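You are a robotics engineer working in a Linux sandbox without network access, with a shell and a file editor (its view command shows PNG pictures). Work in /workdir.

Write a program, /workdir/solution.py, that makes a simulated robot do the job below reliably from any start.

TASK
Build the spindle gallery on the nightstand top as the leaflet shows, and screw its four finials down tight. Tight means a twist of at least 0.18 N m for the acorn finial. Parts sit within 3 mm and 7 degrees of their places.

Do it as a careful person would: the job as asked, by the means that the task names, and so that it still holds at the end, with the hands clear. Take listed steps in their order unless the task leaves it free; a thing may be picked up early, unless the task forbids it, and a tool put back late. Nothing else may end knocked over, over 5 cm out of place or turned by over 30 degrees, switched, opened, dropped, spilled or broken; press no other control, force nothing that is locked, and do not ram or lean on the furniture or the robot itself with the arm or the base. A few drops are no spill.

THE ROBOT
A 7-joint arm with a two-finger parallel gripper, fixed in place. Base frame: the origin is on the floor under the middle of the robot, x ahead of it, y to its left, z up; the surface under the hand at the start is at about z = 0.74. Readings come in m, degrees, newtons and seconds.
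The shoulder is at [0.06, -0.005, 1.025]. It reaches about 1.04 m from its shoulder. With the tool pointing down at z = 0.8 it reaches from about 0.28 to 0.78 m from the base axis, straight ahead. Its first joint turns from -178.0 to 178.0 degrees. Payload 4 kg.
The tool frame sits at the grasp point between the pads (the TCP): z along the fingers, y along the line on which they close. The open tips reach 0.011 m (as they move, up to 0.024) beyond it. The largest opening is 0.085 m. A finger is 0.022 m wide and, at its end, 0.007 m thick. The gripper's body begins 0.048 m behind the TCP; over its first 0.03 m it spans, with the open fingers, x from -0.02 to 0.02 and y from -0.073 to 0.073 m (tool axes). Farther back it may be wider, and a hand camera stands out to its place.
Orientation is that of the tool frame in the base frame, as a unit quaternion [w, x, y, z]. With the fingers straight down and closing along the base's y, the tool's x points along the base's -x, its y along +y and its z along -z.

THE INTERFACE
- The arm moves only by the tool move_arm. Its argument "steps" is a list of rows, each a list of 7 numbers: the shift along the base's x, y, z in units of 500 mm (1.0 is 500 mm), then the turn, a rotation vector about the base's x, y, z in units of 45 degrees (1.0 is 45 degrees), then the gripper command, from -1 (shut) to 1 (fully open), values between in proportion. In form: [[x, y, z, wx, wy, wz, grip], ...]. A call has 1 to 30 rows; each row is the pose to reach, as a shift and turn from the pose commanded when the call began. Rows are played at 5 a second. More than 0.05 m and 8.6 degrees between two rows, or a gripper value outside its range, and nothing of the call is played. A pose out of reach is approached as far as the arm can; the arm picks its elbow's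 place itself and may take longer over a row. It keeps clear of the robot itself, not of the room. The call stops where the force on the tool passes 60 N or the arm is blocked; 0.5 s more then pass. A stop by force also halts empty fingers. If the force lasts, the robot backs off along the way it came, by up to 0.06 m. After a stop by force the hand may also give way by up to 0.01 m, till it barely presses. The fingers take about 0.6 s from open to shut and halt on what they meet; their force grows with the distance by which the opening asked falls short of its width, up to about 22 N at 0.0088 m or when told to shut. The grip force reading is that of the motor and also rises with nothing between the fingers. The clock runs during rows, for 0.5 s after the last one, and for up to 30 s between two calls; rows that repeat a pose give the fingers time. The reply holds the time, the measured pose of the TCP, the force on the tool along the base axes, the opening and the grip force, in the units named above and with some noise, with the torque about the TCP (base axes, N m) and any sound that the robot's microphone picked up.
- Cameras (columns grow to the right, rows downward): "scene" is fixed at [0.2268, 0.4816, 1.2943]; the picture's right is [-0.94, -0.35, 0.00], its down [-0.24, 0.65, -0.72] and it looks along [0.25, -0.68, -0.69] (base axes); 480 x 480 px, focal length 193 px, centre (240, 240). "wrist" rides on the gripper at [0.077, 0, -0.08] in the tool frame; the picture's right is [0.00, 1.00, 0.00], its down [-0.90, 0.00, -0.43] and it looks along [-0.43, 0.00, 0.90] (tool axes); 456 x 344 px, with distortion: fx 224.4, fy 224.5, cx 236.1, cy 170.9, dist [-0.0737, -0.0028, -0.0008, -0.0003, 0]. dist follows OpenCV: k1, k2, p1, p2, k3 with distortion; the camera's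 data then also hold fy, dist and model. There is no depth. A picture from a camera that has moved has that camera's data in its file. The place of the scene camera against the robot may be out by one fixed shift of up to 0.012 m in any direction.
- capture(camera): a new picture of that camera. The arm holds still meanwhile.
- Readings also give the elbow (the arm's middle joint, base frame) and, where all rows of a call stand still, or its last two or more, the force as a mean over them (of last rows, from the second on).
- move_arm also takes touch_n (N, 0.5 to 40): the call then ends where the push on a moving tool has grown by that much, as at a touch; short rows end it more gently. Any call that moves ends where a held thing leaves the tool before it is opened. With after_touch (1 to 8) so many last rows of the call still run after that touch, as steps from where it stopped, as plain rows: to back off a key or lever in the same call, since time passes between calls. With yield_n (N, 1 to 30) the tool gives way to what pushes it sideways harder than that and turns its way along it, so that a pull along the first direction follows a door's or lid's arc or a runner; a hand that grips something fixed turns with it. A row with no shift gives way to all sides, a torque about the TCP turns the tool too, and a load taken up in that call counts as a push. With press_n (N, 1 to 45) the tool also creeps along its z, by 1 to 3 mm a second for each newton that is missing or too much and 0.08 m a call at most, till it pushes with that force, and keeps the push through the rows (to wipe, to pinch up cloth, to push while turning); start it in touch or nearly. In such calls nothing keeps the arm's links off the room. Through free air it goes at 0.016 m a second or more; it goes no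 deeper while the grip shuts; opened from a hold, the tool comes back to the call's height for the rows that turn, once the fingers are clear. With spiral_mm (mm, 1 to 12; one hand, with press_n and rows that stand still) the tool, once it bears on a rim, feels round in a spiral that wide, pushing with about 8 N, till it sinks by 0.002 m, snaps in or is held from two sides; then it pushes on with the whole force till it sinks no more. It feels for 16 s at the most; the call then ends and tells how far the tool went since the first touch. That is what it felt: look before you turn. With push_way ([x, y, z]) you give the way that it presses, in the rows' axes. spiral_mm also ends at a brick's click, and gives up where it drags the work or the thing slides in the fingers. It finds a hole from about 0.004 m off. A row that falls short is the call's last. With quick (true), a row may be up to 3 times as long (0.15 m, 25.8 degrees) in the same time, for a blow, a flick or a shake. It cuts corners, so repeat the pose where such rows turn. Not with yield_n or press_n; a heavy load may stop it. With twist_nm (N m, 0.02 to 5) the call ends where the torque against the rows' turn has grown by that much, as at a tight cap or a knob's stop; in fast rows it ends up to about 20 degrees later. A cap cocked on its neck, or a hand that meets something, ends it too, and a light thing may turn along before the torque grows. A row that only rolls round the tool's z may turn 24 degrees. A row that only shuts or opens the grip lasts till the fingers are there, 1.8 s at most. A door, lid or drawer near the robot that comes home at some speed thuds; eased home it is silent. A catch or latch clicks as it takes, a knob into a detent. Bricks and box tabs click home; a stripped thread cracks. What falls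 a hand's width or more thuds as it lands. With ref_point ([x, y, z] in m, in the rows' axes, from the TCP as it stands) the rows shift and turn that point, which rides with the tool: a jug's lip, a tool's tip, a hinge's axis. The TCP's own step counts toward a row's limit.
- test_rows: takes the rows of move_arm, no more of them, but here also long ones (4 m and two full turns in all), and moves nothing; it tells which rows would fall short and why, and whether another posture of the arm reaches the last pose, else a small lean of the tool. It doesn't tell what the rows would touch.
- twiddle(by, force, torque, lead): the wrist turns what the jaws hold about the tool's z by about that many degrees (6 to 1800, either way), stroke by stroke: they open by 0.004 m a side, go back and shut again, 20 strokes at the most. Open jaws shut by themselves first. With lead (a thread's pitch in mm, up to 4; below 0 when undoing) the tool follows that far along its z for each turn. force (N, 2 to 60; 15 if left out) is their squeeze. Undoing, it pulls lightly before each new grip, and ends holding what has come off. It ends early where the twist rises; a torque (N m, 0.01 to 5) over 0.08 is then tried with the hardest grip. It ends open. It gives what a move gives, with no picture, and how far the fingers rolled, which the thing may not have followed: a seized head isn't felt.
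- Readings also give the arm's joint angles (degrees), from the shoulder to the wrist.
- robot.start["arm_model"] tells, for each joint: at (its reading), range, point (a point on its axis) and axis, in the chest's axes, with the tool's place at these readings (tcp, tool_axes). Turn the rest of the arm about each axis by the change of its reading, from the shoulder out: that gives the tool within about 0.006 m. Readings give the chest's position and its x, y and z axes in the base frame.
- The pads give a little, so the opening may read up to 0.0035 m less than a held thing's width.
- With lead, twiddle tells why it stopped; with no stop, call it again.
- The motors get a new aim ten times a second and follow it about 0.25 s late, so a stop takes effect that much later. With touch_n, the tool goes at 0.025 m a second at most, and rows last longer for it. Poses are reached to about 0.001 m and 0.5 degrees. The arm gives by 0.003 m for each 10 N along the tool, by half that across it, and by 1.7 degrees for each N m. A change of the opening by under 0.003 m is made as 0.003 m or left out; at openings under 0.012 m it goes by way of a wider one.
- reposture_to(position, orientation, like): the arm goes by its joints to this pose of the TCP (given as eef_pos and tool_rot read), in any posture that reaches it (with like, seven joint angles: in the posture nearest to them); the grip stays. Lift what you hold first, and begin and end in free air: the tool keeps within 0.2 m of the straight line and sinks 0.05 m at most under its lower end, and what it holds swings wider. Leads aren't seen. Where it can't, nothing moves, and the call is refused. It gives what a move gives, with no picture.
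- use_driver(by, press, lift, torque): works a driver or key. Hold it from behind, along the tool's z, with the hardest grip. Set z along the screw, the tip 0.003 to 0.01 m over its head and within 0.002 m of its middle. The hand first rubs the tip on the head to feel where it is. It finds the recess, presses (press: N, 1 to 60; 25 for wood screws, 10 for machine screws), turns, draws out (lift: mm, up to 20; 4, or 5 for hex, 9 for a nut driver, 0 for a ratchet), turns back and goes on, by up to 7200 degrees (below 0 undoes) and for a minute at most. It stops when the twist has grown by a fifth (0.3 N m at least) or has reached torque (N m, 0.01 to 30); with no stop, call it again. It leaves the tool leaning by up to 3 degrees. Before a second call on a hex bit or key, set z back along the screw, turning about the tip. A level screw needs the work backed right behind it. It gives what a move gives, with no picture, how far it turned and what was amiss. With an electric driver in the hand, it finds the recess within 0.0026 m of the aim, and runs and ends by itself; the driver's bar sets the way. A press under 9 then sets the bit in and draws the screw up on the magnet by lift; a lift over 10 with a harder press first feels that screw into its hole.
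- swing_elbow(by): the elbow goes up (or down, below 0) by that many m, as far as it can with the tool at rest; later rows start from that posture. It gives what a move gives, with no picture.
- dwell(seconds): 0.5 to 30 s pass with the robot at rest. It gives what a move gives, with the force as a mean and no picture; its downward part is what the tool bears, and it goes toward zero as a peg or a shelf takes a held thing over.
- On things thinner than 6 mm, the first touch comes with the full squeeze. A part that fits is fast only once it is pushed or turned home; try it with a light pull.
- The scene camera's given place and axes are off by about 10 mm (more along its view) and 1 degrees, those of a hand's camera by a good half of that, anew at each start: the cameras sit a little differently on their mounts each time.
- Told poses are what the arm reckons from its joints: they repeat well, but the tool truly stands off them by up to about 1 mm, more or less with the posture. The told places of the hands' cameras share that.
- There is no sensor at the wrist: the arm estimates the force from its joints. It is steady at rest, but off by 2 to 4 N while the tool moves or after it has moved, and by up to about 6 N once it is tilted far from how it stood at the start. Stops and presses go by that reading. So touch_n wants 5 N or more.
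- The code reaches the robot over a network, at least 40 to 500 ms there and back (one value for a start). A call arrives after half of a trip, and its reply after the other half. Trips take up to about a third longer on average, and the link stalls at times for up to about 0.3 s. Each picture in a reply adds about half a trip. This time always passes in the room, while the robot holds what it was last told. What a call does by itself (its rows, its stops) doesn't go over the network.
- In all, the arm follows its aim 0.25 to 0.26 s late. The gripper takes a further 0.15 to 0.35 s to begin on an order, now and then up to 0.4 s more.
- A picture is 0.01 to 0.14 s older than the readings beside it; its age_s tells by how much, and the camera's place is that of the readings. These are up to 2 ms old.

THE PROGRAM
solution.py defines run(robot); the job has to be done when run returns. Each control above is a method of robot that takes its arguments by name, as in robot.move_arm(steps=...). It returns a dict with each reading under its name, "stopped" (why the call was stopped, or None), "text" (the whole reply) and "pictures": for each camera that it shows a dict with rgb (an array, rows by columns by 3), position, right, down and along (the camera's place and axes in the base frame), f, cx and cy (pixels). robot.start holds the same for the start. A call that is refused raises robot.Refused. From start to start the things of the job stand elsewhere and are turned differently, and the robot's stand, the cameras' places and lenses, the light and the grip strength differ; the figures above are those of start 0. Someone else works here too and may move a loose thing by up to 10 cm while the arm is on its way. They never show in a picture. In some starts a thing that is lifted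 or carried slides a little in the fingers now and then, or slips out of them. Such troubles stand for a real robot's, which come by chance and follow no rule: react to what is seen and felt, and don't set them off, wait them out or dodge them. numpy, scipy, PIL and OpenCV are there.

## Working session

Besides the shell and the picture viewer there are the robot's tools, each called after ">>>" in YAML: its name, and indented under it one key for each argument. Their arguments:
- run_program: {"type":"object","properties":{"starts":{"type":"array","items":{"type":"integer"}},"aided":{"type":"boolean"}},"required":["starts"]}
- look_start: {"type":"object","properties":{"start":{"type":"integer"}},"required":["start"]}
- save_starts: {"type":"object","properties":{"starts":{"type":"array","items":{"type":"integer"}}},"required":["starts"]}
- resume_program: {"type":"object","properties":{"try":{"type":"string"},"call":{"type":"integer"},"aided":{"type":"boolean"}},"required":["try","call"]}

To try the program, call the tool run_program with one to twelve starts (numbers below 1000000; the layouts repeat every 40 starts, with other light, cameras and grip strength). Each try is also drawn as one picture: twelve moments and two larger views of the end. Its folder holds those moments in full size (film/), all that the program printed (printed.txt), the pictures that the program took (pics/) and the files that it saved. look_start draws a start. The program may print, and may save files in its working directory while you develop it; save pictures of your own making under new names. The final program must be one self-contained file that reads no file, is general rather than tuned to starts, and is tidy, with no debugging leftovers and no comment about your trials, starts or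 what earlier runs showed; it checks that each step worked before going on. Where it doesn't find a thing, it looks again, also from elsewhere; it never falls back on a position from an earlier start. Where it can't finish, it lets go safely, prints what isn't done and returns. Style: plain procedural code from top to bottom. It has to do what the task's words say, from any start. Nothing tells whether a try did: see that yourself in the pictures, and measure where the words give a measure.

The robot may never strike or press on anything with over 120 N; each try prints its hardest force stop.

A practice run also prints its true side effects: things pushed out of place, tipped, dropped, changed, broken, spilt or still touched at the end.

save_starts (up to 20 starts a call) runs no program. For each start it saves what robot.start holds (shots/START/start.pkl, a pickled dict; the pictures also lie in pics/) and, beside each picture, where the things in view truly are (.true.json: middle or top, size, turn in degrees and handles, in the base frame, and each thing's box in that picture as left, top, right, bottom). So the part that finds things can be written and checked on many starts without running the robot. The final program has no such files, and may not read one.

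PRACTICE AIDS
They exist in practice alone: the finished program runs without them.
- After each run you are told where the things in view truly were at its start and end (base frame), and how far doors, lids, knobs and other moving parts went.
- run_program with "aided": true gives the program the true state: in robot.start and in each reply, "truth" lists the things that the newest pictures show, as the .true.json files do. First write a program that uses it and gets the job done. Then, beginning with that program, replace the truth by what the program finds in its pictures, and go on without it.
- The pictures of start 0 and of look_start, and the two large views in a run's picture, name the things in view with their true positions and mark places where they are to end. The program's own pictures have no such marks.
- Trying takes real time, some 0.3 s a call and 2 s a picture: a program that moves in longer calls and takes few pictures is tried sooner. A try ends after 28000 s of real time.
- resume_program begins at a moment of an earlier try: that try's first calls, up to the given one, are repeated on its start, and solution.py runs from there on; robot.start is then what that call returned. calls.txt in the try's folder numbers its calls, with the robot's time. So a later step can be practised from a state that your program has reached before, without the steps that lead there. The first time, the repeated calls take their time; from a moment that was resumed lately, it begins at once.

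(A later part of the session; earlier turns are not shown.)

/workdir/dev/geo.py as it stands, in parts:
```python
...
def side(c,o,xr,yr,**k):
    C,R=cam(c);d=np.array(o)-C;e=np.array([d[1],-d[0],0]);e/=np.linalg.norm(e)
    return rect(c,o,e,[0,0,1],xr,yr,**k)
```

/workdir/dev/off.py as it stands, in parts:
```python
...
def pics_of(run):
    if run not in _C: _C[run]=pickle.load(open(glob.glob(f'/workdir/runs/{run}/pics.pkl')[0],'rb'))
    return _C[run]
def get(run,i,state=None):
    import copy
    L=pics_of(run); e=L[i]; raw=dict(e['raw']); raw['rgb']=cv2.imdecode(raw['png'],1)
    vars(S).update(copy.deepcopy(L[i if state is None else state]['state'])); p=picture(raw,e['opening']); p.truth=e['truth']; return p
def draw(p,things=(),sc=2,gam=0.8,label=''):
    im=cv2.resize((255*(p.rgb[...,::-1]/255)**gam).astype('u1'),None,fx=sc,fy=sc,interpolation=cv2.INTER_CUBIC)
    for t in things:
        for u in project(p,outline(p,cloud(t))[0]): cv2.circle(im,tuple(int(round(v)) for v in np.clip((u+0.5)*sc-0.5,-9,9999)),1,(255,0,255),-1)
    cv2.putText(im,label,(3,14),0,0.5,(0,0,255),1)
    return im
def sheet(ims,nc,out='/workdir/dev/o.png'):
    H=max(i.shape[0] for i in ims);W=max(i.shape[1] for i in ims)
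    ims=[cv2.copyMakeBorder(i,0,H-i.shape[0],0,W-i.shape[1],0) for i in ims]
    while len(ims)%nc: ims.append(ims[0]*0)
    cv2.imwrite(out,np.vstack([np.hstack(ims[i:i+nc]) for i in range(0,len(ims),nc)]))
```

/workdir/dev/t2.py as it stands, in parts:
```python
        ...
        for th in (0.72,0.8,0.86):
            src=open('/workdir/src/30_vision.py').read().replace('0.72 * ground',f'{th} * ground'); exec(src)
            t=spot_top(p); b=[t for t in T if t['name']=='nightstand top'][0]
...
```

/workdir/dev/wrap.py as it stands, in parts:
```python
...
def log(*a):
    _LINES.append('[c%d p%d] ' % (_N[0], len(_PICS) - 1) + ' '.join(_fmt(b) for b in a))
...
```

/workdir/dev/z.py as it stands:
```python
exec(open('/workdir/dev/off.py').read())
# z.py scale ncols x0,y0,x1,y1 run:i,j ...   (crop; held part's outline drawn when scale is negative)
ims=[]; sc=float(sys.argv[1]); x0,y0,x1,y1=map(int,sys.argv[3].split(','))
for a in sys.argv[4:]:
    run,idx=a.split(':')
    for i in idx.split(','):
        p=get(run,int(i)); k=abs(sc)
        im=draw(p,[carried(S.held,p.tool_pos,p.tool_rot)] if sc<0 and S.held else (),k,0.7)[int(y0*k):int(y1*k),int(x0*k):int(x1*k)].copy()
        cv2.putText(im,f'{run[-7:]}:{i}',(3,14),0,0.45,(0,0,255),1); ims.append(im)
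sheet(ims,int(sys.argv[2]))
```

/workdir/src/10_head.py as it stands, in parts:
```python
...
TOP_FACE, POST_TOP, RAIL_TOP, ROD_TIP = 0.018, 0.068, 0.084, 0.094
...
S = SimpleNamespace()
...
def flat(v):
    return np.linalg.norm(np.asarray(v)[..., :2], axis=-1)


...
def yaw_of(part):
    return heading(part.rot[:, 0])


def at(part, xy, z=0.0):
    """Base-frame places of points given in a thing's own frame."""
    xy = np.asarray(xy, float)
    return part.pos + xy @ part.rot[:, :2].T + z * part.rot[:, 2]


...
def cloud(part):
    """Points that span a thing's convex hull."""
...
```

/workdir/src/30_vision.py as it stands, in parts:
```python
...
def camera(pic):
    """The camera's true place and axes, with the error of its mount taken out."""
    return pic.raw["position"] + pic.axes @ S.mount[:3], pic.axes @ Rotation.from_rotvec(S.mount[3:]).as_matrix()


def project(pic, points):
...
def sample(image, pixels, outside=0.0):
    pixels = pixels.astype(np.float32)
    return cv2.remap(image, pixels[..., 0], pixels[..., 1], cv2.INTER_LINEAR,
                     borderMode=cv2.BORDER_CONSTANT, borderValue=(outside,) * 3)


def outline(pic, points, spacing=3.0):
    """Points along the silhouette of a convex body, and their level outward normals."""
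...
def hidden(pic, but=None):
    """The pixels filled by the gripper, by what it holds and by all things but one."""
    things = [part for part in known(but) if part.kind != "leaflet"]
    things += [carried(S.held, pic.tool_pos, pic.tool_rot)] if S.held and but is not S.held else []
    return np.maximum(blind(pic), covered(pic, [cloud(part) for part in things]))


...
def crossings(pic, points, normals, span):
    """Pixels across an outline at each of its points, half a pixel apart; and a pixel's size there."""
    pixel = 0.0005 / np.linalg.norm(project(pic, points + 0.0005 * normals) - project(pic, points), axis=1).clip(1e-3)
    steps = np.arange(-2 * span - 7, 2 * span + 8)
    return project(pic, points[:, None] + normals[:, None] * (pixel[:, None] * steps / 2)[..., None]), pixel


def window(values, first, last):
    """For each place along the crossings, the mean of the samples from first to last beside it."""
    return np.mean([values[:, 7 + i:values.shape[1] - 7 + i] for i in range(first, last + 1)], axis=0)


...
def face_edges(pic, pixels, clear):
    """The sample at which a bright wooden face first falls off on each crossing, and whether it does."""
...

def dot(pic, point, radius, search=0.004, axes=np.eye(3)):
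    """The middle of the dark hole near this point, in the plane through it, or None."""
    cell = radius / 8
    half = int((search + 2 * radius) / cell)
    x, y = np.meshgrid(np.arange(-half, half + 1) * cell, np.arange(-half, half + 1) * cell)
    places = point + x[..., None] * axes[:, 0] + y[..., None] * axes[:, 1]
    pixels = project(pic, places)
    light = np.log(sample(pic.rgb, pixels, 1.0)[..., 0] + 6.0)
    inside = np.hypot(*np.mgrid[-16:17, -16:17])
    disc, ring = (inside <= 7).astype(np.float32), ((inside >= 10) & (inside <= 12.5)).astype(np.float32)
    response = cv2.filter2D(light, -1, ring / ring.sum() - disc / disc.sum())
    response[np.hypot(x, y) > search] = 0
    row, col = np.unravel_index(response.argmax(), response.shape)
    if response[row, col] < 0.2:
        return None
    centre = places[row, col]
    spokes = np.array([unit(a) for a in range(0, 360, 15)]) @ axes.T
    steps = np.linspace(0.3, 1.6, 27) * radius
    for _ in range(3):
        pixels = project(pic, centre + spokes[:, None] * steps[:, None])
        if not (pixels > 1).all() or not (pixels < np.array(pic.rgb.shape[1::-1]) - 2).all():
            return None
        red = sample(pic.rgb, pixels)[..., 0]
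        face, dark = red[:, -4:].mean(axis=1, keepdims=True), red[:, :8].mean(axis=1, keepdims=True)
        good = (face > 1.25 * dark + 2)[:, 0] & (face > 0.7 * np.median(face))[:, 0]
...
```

View /workdir/dev/o.png

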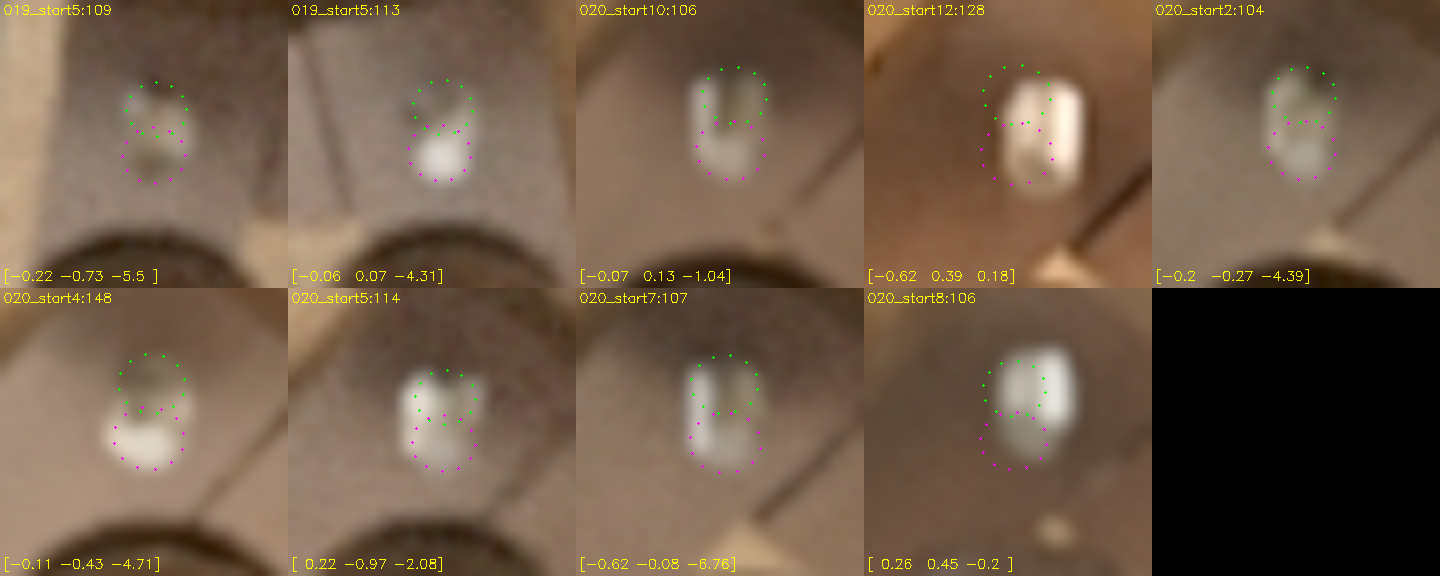

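```bash
cd /workdir && cat > dev/pc.py <<'EOF'
import sys,glob,re
for d in sorted(glob.glob(f'/workdir/runs/{sys.argv[1]}_*')):
    txt=open(d+'/log.txt').read(); out=[]
    for blk in txt.split('STEP (')[1:]:
        k=blk[0:2]; n=blk.count('] probe'); se=re.findall(r'seated \[\s*\S+\s+\S+\s+(\S+?)\s*\]',blk)
        out.append(f"{k}{n}"+(f"/{float(se[-1]):.1f}"+('x%d'%len(se) if len(se)>1 else '') if se else '')+('!'*blk.count('TROUBLE')))
    print(d.split('_')[-1],' '.join(out))
EOF
python3 dev/pc.py 020; for s in 10 2 7 8 5; do sed -n "/STEP (long rail/,/STEP (finial/p" runs/020_start$s/log.txt | grep -E "sight top|probe|in hand" | sed -E 's/stopped in row [0-9]+: //; s/\[c[0-9]+ //; s/\([-0-9. ]+\)$//' | cut -c1-60 | paste -sd'|' ; done
```

```text
start10 po1/0.1 po1/-0.2 po1/-0.1 po1/-0.1 sp1 sp1 sp1 sp1 sp1 sp1 sp1 sp1 sp1 lo1/-0.1 sh1/1.1 sh1/1.1x2 fi21!!
start12 po1/-0.1 po1/-0.1 po1/-0.3 po1/-0.1 sp1 sp1 sp1 sp1 sp1 sp1 sp1 sp1 sp1 lo1/-0.2 sh4/-0.8! sh13/-1.0 fi21!!
start2 po1/-0.1 po1/-0.4 po1/-0.7 po1/-0.0 sp1 sp3 sp1 sp4 sp1 sp1 sp1 sp1 sp1 lo1/0.2 sh1/-0.1 sh1/0.2 fi18!!
start25 po1/-0.1 po1/0.1! po1/-0.3 po0!!!
start4 po1/-0.4 po1/7.8x7 po1/-0.3 po1/-0.3 sp1 sp1 sp1 sp1 sp1 sp1 sp1 sp1 sp3 lo1/-0.3 sh1/-0.1 sh1/7.3x7!! fi18!!
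start5 po1/-0.1 po1/0.2 po1/0.0 po1/-0.6 sp1 sp1 sp1 sp1 sp1 sp1 sp1 sp1 sp1 lo1/0.1 sh1/-0.1 sh1/-0.1 fi22!!
start7 po1/-0.5 po1/0.0 po1/-0.1 po1/0.3 sp1 sp3 sp1 sp1 sp1 sp1 sp1 sp1 sp1 lo1/-0.6 sh1/-0.1 sh1/-0.5x2 fi18!!
start8 po1/0.1 po1/0.3 po4/-0.3 po1/-0.2 sp1 sp1 sp1 sp1 sp1 sp1 sp1 sp1 sp1 lo1/-0.2 sh1/1.1x2 sh1/-0.1 fi17!
p84] in hand [ 0.65  1.28 -0.  ] [-50.08  -0.    26.47]|p85] sight top 0.981 0.256 [-0.08  0.8 ] -0.21|p85] in hand None [-49.43  -0.    26.47]|p85] probe [0. 0.] [-0.03  0.15 -5.92] None |p90] in hand [0.22 0.64 0.  ] [-0.13 -0.   26.17]|p91] sight top 0.916 0.663 [-1.   -0.97] -0.0858|p92] sight top 0.935 0.563 [-0.71 -0.89] 0.00446|p92] in hand [ 0.08  0.73 -0.  ] [ 0.09 -0.   26.17]|p92] probe [0. 0.] [ 0.31 -0.36 -4.7 ] None |p97] in hand [0.96 0.62 0.  ] [-0.12 -0.   26.53]|p98] sight top 1 0.745 [1.76 1.39] 0.0471|p99] sight top 0.989 0.675 [1.69 1.34] 0.0892|p100] sight top 0.973 0.675 [1.75 1.36] 0.107|p101] sight top 0.935 0.207 [1.76 0.37] 0.0873|p101] in hand [ 0.03  0.45 -0.  ] [ 0.84 -0.   26.53]|p101] probe [0. 0.] [-0.16  0.14 -5.32] None 
p84] in hand [0.72 0.19 0.  ] [-49.74  -0.    26.85]|p85] sight top 1 0.249 [-1.33  1.1 ] -0.168|p85] in hand None [-49.02  -0.    26.85]|p85] probe [0. 0.] [ 0.17 -0.17 -5.8 ] None |p90] in hand [-0.02  0.02  0.  ] [-0.01 -0.   26.61]|p91] sight top 0.972 10 [ 1.01 -0.05] 0.0976|p92] sight top 0.946 0.52 [ 0.31 -0.43] 0.0388|p92] in hand None [-0.03 -0.   26.61]|p92] probe [0. 0.] [ 0.02  0.08 -5.  ] None |p97] in hand [-0.01  0.68 -0.  ] [-0.18 -0.   26.16]|p98] sight top 1 10 [ 2.13 -0.1 ] 0.495|p99] sight top 0.9 0.492 [ 1.52 -0.65] 0.0122|p99] in hand None [-0.19 -0.   26.16]|p99] probe [0. 0.] [-0.46 -0.07 -5.83] None 
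p84] in hand [ 0.7   0.64 -0.  ] [-50.11  -0.    26.68]|p85] sight top 1 0.221 [-0.87  0.02] -0.0746|p85] in hand None [-49.4   -0.    26.68]|p85] probe [0. 0.] [-0.31 -0.24 -5.12] None |p90] in hand [ 0.04  0.51 -0.  ] [ 0.36 -0.   26.78]|p91] sight top 0.852 10 [ 0.53 -0.  ] -0.0101|p92] sight top 0.905 0.834 [ 0.18 -0.37] 0.0878|p93] sight top 0.891 0.242 [0.28 0.37] 0.111|p93] in hand None [ 0.4  -0.   26.78]|p93] probe [0. 0.] [ 0.64 -0.43 -5.06] None |p98] in hand [ 0.15  0.27 -0.  ] [-0.13 -0.   26.53]|p99] sight top 0.979 10 [ 0.94 -0.  ] 0.129|p100] sight top 0.977 0.84 [ 0.83 -1.05] 0.0477|p101] sight top 0.921 0.918 [ 0.77 -1.12] 0.108|p102] sight top 0.861 0.253 [ 0.81 -0.52] 0.0403|p102] in hand [-0.16  0.36 -0.  ] [ 0.01 -0.   26.53]|p102] probe [0. 0.] [ 0.27  0.01 -5.52] None 
p84] in hand [ 0.86 -0.53 -0.  ] [-49.97  -0.    26.62]|p85] sight top 0.991 0.233 [0.49 0.76] 0.0499|p85] in hand None [-49.11  -0.    26.62]|p85] probe [0. 0.] [ 0.17 -0.28 -5.41] None |p90] in hand [ 0.17  0.28 -0.  ] [ 0.19 -0.   26.68]|p91] sight top 0.888 0.661 [-0.91  0.37] -0.0801|p92] sight top 0.883 0.622 [-1.31  0.14] -0.246|p93] sight top 0.895 0.618 [-1.19  0.11] -0.251|p94] sight top 0.875 0.221 [-1.12 -0.32] -0.268|p94] in hand [-0.06  0.26 -0.  ] [ 0.36 -0.   26.68]|p94] probe [0. 0.] [-0.08 -0.02 -5.46] None |p99] in hand [-0.02  0.39  0.  ] [-0.14 -0.   25.7 ]|p100] sight top 1 10 [ 1.32 -0.09] -0.103|p101] sight top 0.884 0.529 [ 1.12 -0.34] 0.204|p101] in hand None [-0.17 -0.   25.7 ]|p101] probe [0. 0.] [ 0.01  0.52 -5.21] None 
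p84] in hand [ 0.85 -0.24  0.  ] [-49.95  -0.    26.29]|p85] sight top 1 0.254 [-1.07 -0.6 ] -0.101|p85] in hand None [-49.11  -0.    26.29]|p85] probe [0. 0.] [-0.06  1.   -5.21] None |p90] in hand [ 0.45  0.43 -0.  ] [-0.15 -0.   27.08]|p91] sight top 1 1.14 [ 1.76 -0.08] 0.0601|p92] sight top 0.967 0.731 [0.53 0.21] 0.116|p93] sight top 0.881 0.307 [0.35 0.46] 0.131|p93] in hand None [ 0.3  -0.   27.08]|p93] probe [0. 0.] [ 0.   -0.04 -5.4 ] None |p98] in hand [0.4  0.22 0.  ] [ 0.08 -0.   26.52]|p99] sight top 0.966 0.566 [-0.13  1.31] 0.206|p99] in hand None [ 0.48 -0.   26.52]|p99] probe [0. 0.] [-0.   -0.39 -5.72] None 
```

```bash
cd /workdir && f(){ sed -n "/$2/,/$3/p" runs/020_start$1/log.txt | sed -E 's/stopped in row [0-9]+: //' | cut -c1-120 | head -$4; }; f 4 "STEP (post (0.135 0.072" "STEP (post (-0.135 -0.072" 9;  grep -E "probe \[(1.2|0.6|-0.6)" -B2 runs/020_start2/log.txt | head -14 | cut -c1-100; grep -E "probe \[(1.2|0.6|-0.6)" -B2 runs/020_start4/log.txt | head -5| cut -c1-100; grep -E "probe \[(1.2|0.6|-0.6)" -B3 runs/020_start8/log.txt | head -7| cut -c1-100;  grep -E "probe \[(1.2|0.6|-0.6)" -B2 runs/020_start7/log.txt | head -4| cut -c1-100
```

```text
[c67 p23] STEP (post (0.135 0.072) 0 0.018) 119.3
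[c69 p24] sight post 0.96 0.301 [0.16 1.38] 0
[c76 p24] gripped post 0.0435 10 0 0.0356 0.022 [-0.08  0.33 -0.04] 134.5
[c77 p25] in hand [-1.15  0.5   0.  ] [ 0.02 -0.   44.96]
[c81 p26] sight top 0.957 0 [1.87 1.61] 0.0988
[c81 p26] in hand [0.06 0.   0.  ] [-1.14  0.5  44.96]
[c83 p26] probe [0. 0.] [-0.2  -0.17 -5.27] None (0.2 0.2 0.2)
[c86 p26] seated [0.1  0.13 7.93] TOUCH (1.3 0.9 0.1)
[c89 p26] seated [0.9  0.03 7.83] TOUCH (1.1 1.4 -0.5)
[c163 p45] sight top 0.942 0 [0.19 0.34] 0.0253
[c165 p45] probe [0. 0.] [ 0.4   0.09 -2.19] stopped in row 11: TOUCH (0.6 -0.6 -0.2)
[c171 p45] probe [1.2 0. ] [ 0.9   0.49 -1.49] stopped in row 10: TOUCH (-0.2 -0.2 0.6)
[c177 p45] probe [0.6  1.04] [ 0.4  -0.51 -6.59] stopped in row 13: TOUCH (-1.6 2.5 0.7)
--
[c212 p55] sight top 0.944 0 [0.28 0.16] 0.00287
[c214 p55] probe [0. 0.] [-0.08 -0.18 -1.5 ] stopped in row 10: TOUCH (-0.5 0 -0.3)
[c217 p55] probe [1.2 0. ] [ 1.42  0.92 -0.2 ] stopped in row 9: TOUCH (-0.7 0.3 -0.6)
[c223 p55] probe [0.6  1.04] [ 0.12  0.12 -2.1 ] stopped in row 9: TOUCH (0 0.3 -1.1)
[c229 p55] probe [-0.6   1.04] [-0.48 -0.58 -6.6 ] stopped in row 13: TOUCH (-0.5 0.2 0.3)
--
[c517 p128] sight top 0.935 0.197 [-0.45 -0.03] -0.394
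[c522 p128] probe [0. 0.] [ 0.51  0.14 17.  ] stopped in row 5: TOUCH (2 0 1.1)
[c528 p128] probe [1.2 0. ] [0.41 1.14 6.  ] stopped in row 6: TOUCH (1.8 -0.6 1.3)
[c329 p81] sight top 1 0 [ 0.37 -0.03] -0.116
[c334 p81] probe [0. 0.] [ 0.25 -0.05 -2.2 ] stopped in row 9: TOUCH (1.1 1.1 -0.7)
[c337 p81] probe [1.2 0. ] [ 1.05  1.25 -0.1 ] stopped in row 8: TOUCH (-0.3 0.3 0.1)
[c343 p81] probe [0.6  1.04] [ 0.35  0.15 -6.5 ] stopped in row 13: TOUCH (-0.2 -0.9 0)
--
[c90 p30] sight top 0.933 0.254 [-0.29 -0.32] 0.13
[c90 p30] in hand [-0.06 -0.01 -0.  ] [-0.78  0.67 45.32]
[c92 p30] probe [0. 0.] [ 0.39  0.04 -0.43] stopped in row 9: TOUCH (0.2 -0.1 0.6)
[c96 p30] probe [1.2 0. ] [0.79 0.44 0.07] stopped in row 8: TOUCH (1 -1.5 1.9)
[c102 p30] probe [0.6  1.04] [ 0.39 -0.56 -0.53] stopped in row 8: TOUCH (0 -0.3 1.4)
[c105 p30] probe [-0.6   1.04] [-0.81 -1.06 -5.63] None (3.6 0.6 0.3)
--
[c169 p45] sight top 0.811 0 [0.39 0.04] 0.0215
[c171 p45] probe [0. 0.] [-0.27  0.09 -1.72] stopped in row 10: TOUCH (1.4 -0.6 2.1)
[c174 p45] probe [1.2 0. ] [ 0.33  0.59 -0.92] stopped in row 8: TOUCH (1.2 -1 2.5)
[c178 p45] probe [0.6  1.04] [ 0.03 -0.61 -6.52] stopped in row 13: TOUCH (0.6 -1.1 2.1)
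```

```bash
cd /workdir && python3 dev/z.py -2.2 6 156,110,316,320 020_start4:21,22,23,26,27,28 020_start25:24,25,26,27,28,29; sed -n '/c89 p26/,/STEP/p' runs/020_start4/log.txt | cut -c1-100 | tail -4
```

```text
[c98 p26] seated [-0.7   0.43  8.03] stopped in row 8: TOUCH (2.5 0.5 0)
[c101 p26] seated [-1.   -0.37  7.83] stopped in row 8: TOUCH (1.8 2.1 -0.2)
[c104 p26] seated [-0.1  -0.47  7.83] stopped in row 7: TOUCH (0.1 2.4 -0.8)
[c109 p28] STEP (post (-0.135 -0.072) 0 0.018) 182.5
```

View /workdir/dev/o.png

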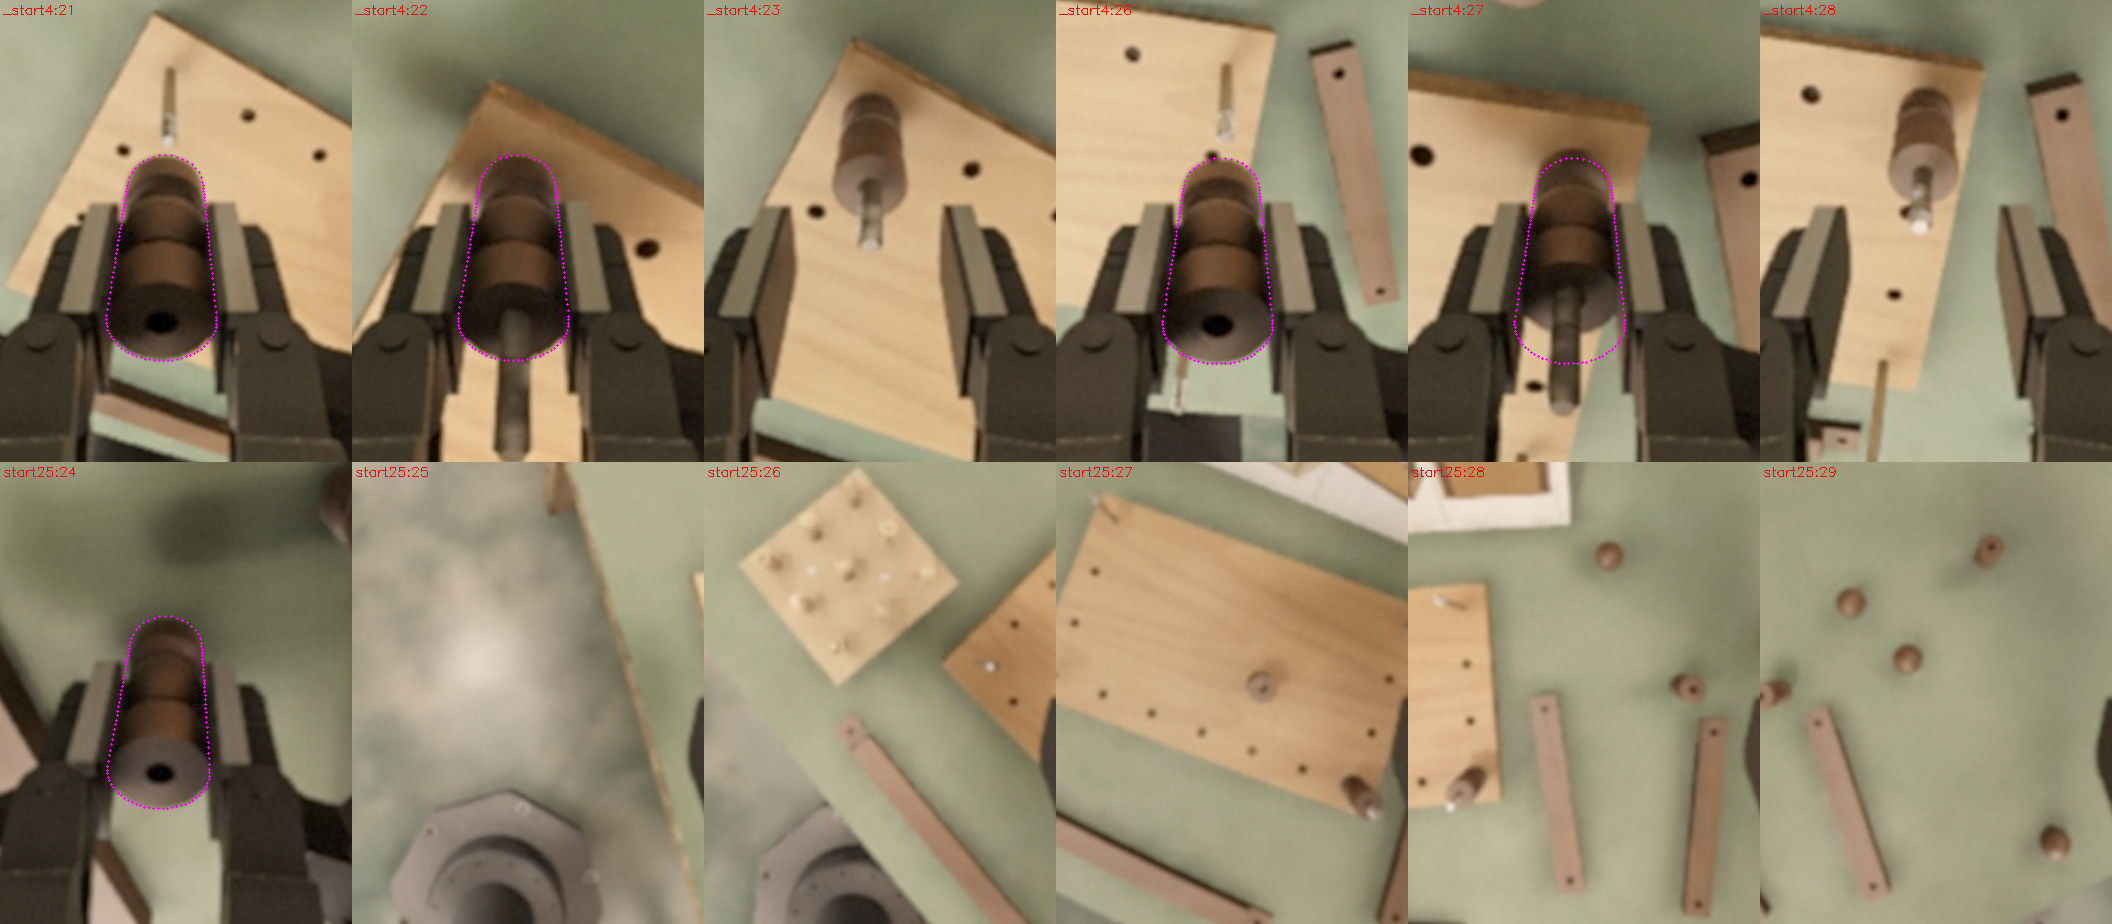

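```bash
cd /workdir && python3 - <<'EOF'
s=open('src/30_vision.py').read()
i,j=s.index('def dot(pic'),s.index('    spokes = np.array')
s=s[:i]+'''def hollow(pic, image, point, radius, search, axes=np.eye(3), stretch=np.zeros(3)):
    """Where near a point, in the plane through it, an image is lowest on a disc against its surround; and by how much.

    A stretch draws the disc out both ways.
    """
    half = int(8 * search / radius) + 24
    x, y = np.meshgrid(*[np.arange(-half, half + 1) * radius / 8] * 2)
    offsets = x[..., None] * axes[:, 0] + y[..., None] * axes[:, 1]
    middle = offsets[half - 24:half + 25, half - 24:half + 25]
    spread = np.linalg.norm(middle - stretch * (middle @ stretch / (stretch @ stretch + 1e-12)).clip(-1, 1)[..., None], axis=2) / radius
    disc, ring = spread <= 0.88, (spread >= 1.24) & (spread <= 1.57)
    response = cv2.filter2D(sample(image, project(pic, point + offsets)), -1, (ring / ring.sum() - disc / disc.sum()).astype(np.float32))
    best = np.unravel_index(np.where(np.hypot(x, y) <= search, response, -1).argmax(), response.shape)
    return point + offsets[best], response[best]


def rod_end(pic, rod):
    """How far a rod's end over the rails is from where it should be, or None: steel is less red than wood."""
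    point = at(S.top, rod, (RAIL_TOP + ROD_TIP) / 2)
    ray = point - camera(pic)[0]
    place, contrast = hollow(pic, pic.tint[..., 0].copy(), point, 0.003, 0.007, stretch=0.005 * ray / ray[2] * [1, 1, 0])
    log("rod", (place - point) * 1000, contrast)
    return place - point if contrast > 0.035 else None


def dot(pic, point, radius, search=0.004, axes=np.eye(3)):
    """The middle of the dark hole near this point, in the plane through it, or None."""
    centre, contrast = hollow(pic, np.log(pic.rgb[..., 0] + 6.0), point, radius, search, axes)
    if contrast < 0.2:
        return None
'''+s[j:]
open('src/30_vision.py','w').write(s)
EOF
cat > dev/t9.py <<'EOF'
exec(open('/workdir/dev/off.py').read())
import re
def log(*a): print(*a,end=' ')
for d in sorted(glob.glob('/workdir/runs/020_*')+glob.glob('/workdir/runs/019_start5')):
    r=d.split('/')[-1]; txt=open(d+'/log.txt').read()
    for m in list(re.finditer(r'STEP \(finial \((\S+) (\S+)\).*?p(\d+)\] probe \[0. 0.\] (\[.*?\])(.*?)(twiddle|TROUBLE)',txt,re.S))[:2]:
        i=int(m.group(3)); p=get(r,i,min(i+1,len(pics_of(r))-1)); rod=(float(m.group(1)),float(m.group(2)))
        print(r,i,end=' '); rod_end(p,rod); last=re.findall(r'probe \[.*?\] (\[.*?\])',m.group(0)); print(len(last),last[-1])
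EOF
python3 dev/t9.py
```

```text
019_start5 109 rod [ 0.75 -0.75  0.  ] 0.05081436 1 [-0.22 -0.73 -5.5 ]
019_start5 113 rod [-4.13 -3.38  0.  ] 0.07850163 1 [-0.06  0.07 -4.31]
020_start10 106 rod [-0.38  0.75  0.  ] 0.11069769 4 [-0.47 -0.57 -4.44]
020_start12 128 rod [-2.62  0.75  0.  ] 0.22956933 4 [-2.12  1.19 -4.52]
020_start2 104 rod [-0.38  0.38  0.  ] 0.09564577 1 [-0.2  -0.27 -4.39]
020_start4 148 rod [ 0.   -0.75  0.  ] 0.094307095 1 [-0.11 -0.43 -4.71]
020_start5 114 rod [-1.5   0.38  0.  ] 0.12090373 5 [ 0.02 -0.97 -4.28]
020_start7 107 rod [-0.38  0.38  0.  ] 0.12549391 1 [-0.62 -0.08 -6.76]
020_start8 106 rod [-2.62  1.13  0.  ] 0.18972927 17 [-0.94 -2.75  0.1 ]
```

```bash
cd /workdir && for w in 0.15 0.3 0.6; do echo w $w; sed -i -E "s/place, contrast = hollow\(pic, .*, point, 0.003, 0.007/place, contrast = hollow(pic, pic.tint[..., 0] - $w * np.log(pic.rgb[..., 1] + 6.0), point, 0.003, 0.006/" src/30_vision.py; python3 dev/t9.py | cut -c1-70; done
```

```text
w 0.15
019_start5 109 rod [ 0.75 -0.38  0.  ] 0.0820624 1 [-0.22 -0.73 -5.5 ]
019_start5 113 rod [-4.13 -3.38  0.  ] 0.15051284 1 [-0.06  0.07 -4.31
020_start10 106 rod [-0.38  0.38  0.  ] 0.17320502 4 [-0.47 -0.57 -4.4
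020_start12 128 rod [-2.62  0.75  0.  ] 0.38596347 4 [-2.12  1.19 -4.5
020_start2 104 rod [-0.38  0.38  0.  ] 0.16198237 1 [-0.2  -0.27 -4.39
020_start4 148 rod [ 0.   -1.13  0.  ] 0.13944024 1 [-0.11 -0.43 -4.71
020_start5 114 rod [-1.5  0.   0. ] 0.20473027 5 [ 0.02 -0.97 -4.28]
020_start7 107 rod [-0.38  0.38  0.  ] 0.19727117 1 [-0.62 -0.08 -6.76
020_start8 106 rod [-2.62  0.75  0.  ] 0.3265604 17 [-0.94 -2.75  0.1 
w 0.3
019_start5 109 rod [ 0.75 -0.38  0.  ] 0.0820624 1 [-0.22 -0.73 -5.5 ]
019_start5 113 rod [-4.13 -3.38  0.  ] 0.15051284 1 [-0.06  0.07 -4.31
020_start10 106 rod [-0.38  0.38  0.  ] 0.17320502 4 [-0.47 -0.57 -4.4
020_start12 128 rod [-2.62  0.75  0.  ] 0.38596347 4 [-2.12  1.19 -4.5
020_start2 104 rod [-0.38  0.38  0.  ] 0.16198237 1 [-0.2  -0.27 -4.39
020_start4 148 rod [ 0.   -1.13  0.  ] 0.13944024 1 [-0.11 -0.43 -4.71
020_start5 114 rod [-1.5  0.   0. ] 0.20473027 5 [ 0.02 -0.97 -4.28]
020_start7 107 rod [-0.38  0.38  0.  ] 0.19727117 1 [-0.62 -0.08 -6.76
020_start8 106 rod [-2.62  0.75  0.  ] 0.3265604 17 [-0.94 -2.75  0.1 
w 0.6
019_start5 109 rod [ 0.75 -0.38  0.  ] 0.0820624 1 [-0.22 -0.73 -5.5 ]
019_start5 113 rod [-4.13 -3.38  0.  ] 0.15051284 1 [-0.06  0.07 -4.31
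020_start10 106 rod [-0.38  0.38  0.  ] 0.17320502 4 [-0.47 -0.57 -4.4
020_start12 128 rod [-2.62  0.75  0.  ] 0.38596347 4 [-2.12  1.19 -4.5
020_start2 104 rod [-0.38  0.38  0.  ] 0.16198237 1 [-0.2  -0.27 -4.39
020_start4 148 rod [ 0.   -1.13  0.  ] 0.13944024 1 [-0.11 -0.43 -4.71
020_start5 114 rod [-1.5  0.   0. ] 0.20473027 5 [ 0.02 -0.97 -4.28]
020_start7 107 rod [-0.38  0.38  0.  ] 0.19727117 1 [-0.62 -0.08 -6.76
020_start8 106 rod [-2.62  0.75  0.  ] 0.3265604 17 [-0.94 -2.75  0.1 
```

```bash
cd /workdir && python3 - <<'EOF'
s=open('src/30_vision.py').read()
i,j=s.index('    half = int(8 * search'),s.index('    best = np.unravel_index(np.where(np.hypot')
s=s[:i]+'''    half = int(8 * search / radius) + 24
    x, y = np.meshgrid(*[np.arange(-half, half + 1) * radius / 8] * 2)
    offsets = x[..., None] * axes[:, 0] + y[..., None] * axes[:, 1]
    values = sample(image, project(pic, point + offsets))
    middle = offsets[half - 24:half + 25, half - 24:half + 25]
    spread = np.linalg.norm(middle - stretch * (middle @ stretch / (stretch @ stretch + 1e-12)).clip(-1, 1)[..., None], axis=2) / radius
    disc, ring = spread <= 0.88, (spread >= 1.24) & (spread <= 1.57)
    sides = [ring & (middle @ way > 0) for way in (axes[:, 0], -axes[:, 0], axes[:, 1], -axes[:, 1])]
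    response = np.min([cv2.filter2D(values, -1, (side / side.sum() - disc / disc.sum()).astype(np.float32)) for side in sides], axis=0)
'''+s[j:]
s=s.replace("if contrast < 0.2:","if contrast < 0.15:")
open('src/30_vision.py','w').write(s)
EOF
for w in 0.0 0.15 0.4; do echo w $w; sed -i -E "s/pic.tint\[..., 0\] - [0-9.]+ \* np.log/pic.tint[..., 0] - $w * np.log/" src/30_vision.py; python3 dev/t9.py | cut -c1-60; done
```

```text
w 0.0
019_start5 109 rod [ 0.   -5.62  0.  ] 0.019341735 1 [-0.22 
019_start5 113 rod [-1.87 -2.25  0.  ] 0.07243697 1 [-0.06  
020_start10 106 rod [-1.13  0.    0.  ] 0.10294825 4 [-0.47 
020_start12 128 rod [-2.62  0.75  0.  ] 0.21993622 4 [-2.12 
020_start2 104 rod [-1.5  -0.38  0.  ] 0.08100356 1 [-0.2  -
020_start4 148 rod [-0.38 -1.5   0.  ] 0.08384259 1 [-0.11 -
020_start5 114 rod [-1.12 -0.38  0.  ] 0.10226321 5 [ 0.02 -
020_start7 107 rod [-0.75  0.    0.  ] 0.113098405 1 [-0.62 
020_start8 106 rod [-2.62  0.75  0.  ] 0.18058112 17 [-0.94 
w 0.15
019_start5 109 rod [ 0.   -5.25  0.  ] 0.03898735 1 [-0.22 -
019_start5 113 rod [-2.25 -2.25  0.  ] 0.12881556 1 [-0.06  
020_start10 106 rod [-1.13  0.    0.  ] 0.13948636 4 [-0.47 
020_start12 128 rod [-2.62  1.12  0.  ] 0.37304077 4 [-2.12 
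020_start2 104 rod [-1.5  -0.38  0.  ] 0.11714451 1 [-0.2  -
020_start4 148 rod [-0.75 -3.    0.  ] 0.120764114 1 [-0.11 
020_start5 114 rod [-1.12 -1.13  0.  ] 0.1615826 5 [ 0.02 -0
020_start7 107 rod [-1.13 -0.38  0.  ] 0.15701021 1 [-0.62 -
020_start8 106 rod [-2.62  0.75  0.  ] 0.31204665 17 [-0.94 
w 0.4
019_start5 109 rod [ 0.   -5.25  0.  ] 0.072567634 1 [-0.22 
019_start5 113 rod [-2.62 -2.25  0.  ] 0.22777227 1 [-0.06  
020_start10 106 rod [-1.5  0.   0. ] 0.19992085 4 [-0.47 -0.
020_start12 128 rod [-2.62  1.12  0.  ] 0.6287019 4 [-2.12  
020_start2 104 rod [-1.5  -0.38  0.  ] 0.17737941 1 [-0.2  -
020_start4 148 rod [-1.12 -3.38  0.  ] 0.19324876 1 [-0.11 -
020_start5 114 rod [-1.12 -1.13  0.  ] 0.25643364 5 [ 0.02 -
020_start7 107 rod [-1.13 -0.38  0.  ] 0.22247754 1 [-0.62 -
020_start8 106 rod [-2.62  0.75  0.  ] 0.5311559 17 [-0.94 -
```

```bash
cd /workdir && cat > dev/t10.py <<'EOF'
exec(open('/workdir/dev/off.py').read())
ims=[]
for r,i in (('020_start8',106),('020_start12',128)):
    p=get(r,i); k=4
    im=draw(p,(),k,0.7,f'{r}:{i}')
    points,normals=outline(p,cloud(S.top)[1::2]); pixels,pixel=crossings(p,points,normals,10)
    clear=window(sample(hidden(p,S.top),pixels,1.0),-7,7)==0
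    place,found=face_edges(p,pixels,clear)
    for q,n,pl,f,px in zip(points,normals,place,found,pixel):
        u=(project(p,q)+0.5)*k; cv2.circle(im,(int(u[0]),int(u[1])),1,(255,0,255),-1)
        if f: u=(project(p,q+n*(pl/2-10)*px)+0.5)*k; cv2.circle(im,(int(u[0]),int(u[1])),2,(0,255,0),-1)
    ims.append(im[400:1100,520:1560])
sheet(ims,2)
EOF
python3 dev/t10.py
```

```text
(no output)
```

View /workdir/dev/o.png

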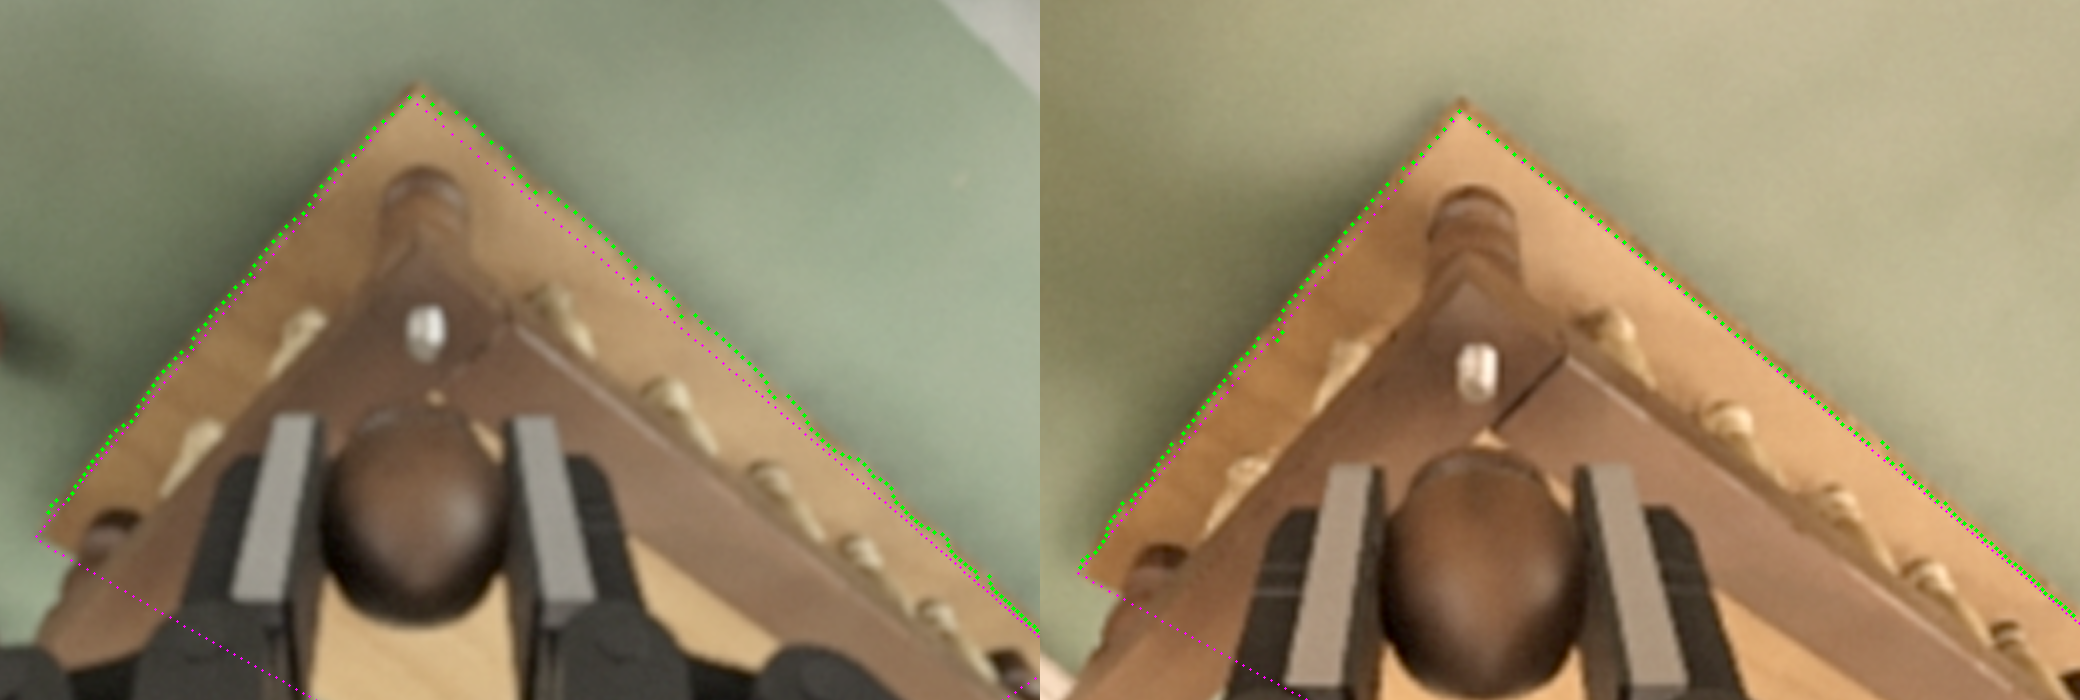

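```bash
cd /workdir && cat > dev/t11.py <<'EOF'
exec(open('/workdir/dev/off.py').read())
import re,copy
rows=[]
for d in sorted(glob.glob('/workdir/runs/020_*')):
    r=d.split('/')[-1]; txt=open(d+'/log.txt').read()
    idx=[int(i) for i in re.findall(r'p(\d+)\] sight top \S+ 0 ',txt)]
    for i in idx:
        p=get(r,i,i+1); mask=hidden(p,S.top); cam=camera(p)[0]
        for meth in (0,1):
            points,normals=outline(p,cloud(S.top)[1::2] if meth==0 else cloud(S.top)); pixels,pixel=crossings(p,points,normals,4)
            clear=window(sample(mask,pixels,1.0),-7,7)==0
            place,found=(face_edges,wood_edges)[meth](p,pixels,clear); v=(place/2-4)*pixel
            side=np.round((np.degrees(np.arctan2(normals[:,1],normals[:,0]))-yaw_of(S.top))/90)%4
            for k in range(4):
                near=(side==k)&(flat(points-p.tool_pos)<0.13)&clear[:,8]
                m=near&found
                if near.sum()>=8:
                    ob=np.degrees(np.arctan(np.median(((cam-points[near])*normals[near]).sum(1))/(cam[2]-0.758)))
                    rows.append((meth,ob,np.median(v[m])*1000 if m.sum()>3 else np.nan,m.sum()/near.sum()))
R=np.array(rows)
for meth in (0,1):
    for a,b in ((-40,-15),(-15,-5),(-5,1),(1,6),(6,12),(12,40)):
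        x=R[(R[:,0]==meth)&(R[:,1]>=a)&(R[:,1]<b)]; e=x[:,2][~np.isnan(x[:,2])]
        if len(e): print(('face','wood')[meth],a,b,len(x),'found %.2f mean %.2f sd %.2f max %.2f'%(x[:,3].mean(),e.mean(),e.std(),np.abs(e).max()))
EOF
python3 dev/t11.py
```

```text
face -40 -15 39 found 0.97 mean 0.13 sd 0.19 max 0.62
face -15 -5 22 found 0.99 mean 0.22 sd 0.15 max 0.46
face -5 1 31 found 1.00 mean 0.23 sd 0.12 max 0.45
face 1 6 20 found 1.00 mean 0.33 sd 0.25 max 1.01
face 6 12 26 found 0.94 mean 0.32 sd 0.12 max 0.59
face 12 40 24 found 0.96 mean 0.36 sd 0.10 max 0.51
wood -40 -15 39 found 0.95 mean 0.08 sd 0.19 max 0.67
wood -15 -5 22 found 1.00 mean 0.13 sd 0.16 max 0.41
wood -5 1 31 found 1.00 mean 0.10 sd 0.12 max 0.34
wood 1 6 20 found 1.00 mean -0.97 sd 0.58 max 2.14
wood 6 12 26 found 1.00 mean -1.38 sd 0.79 max 3.24
wood 12 40 24 found 1.00 mean -0.93 sd 1.25 max 3.47
```

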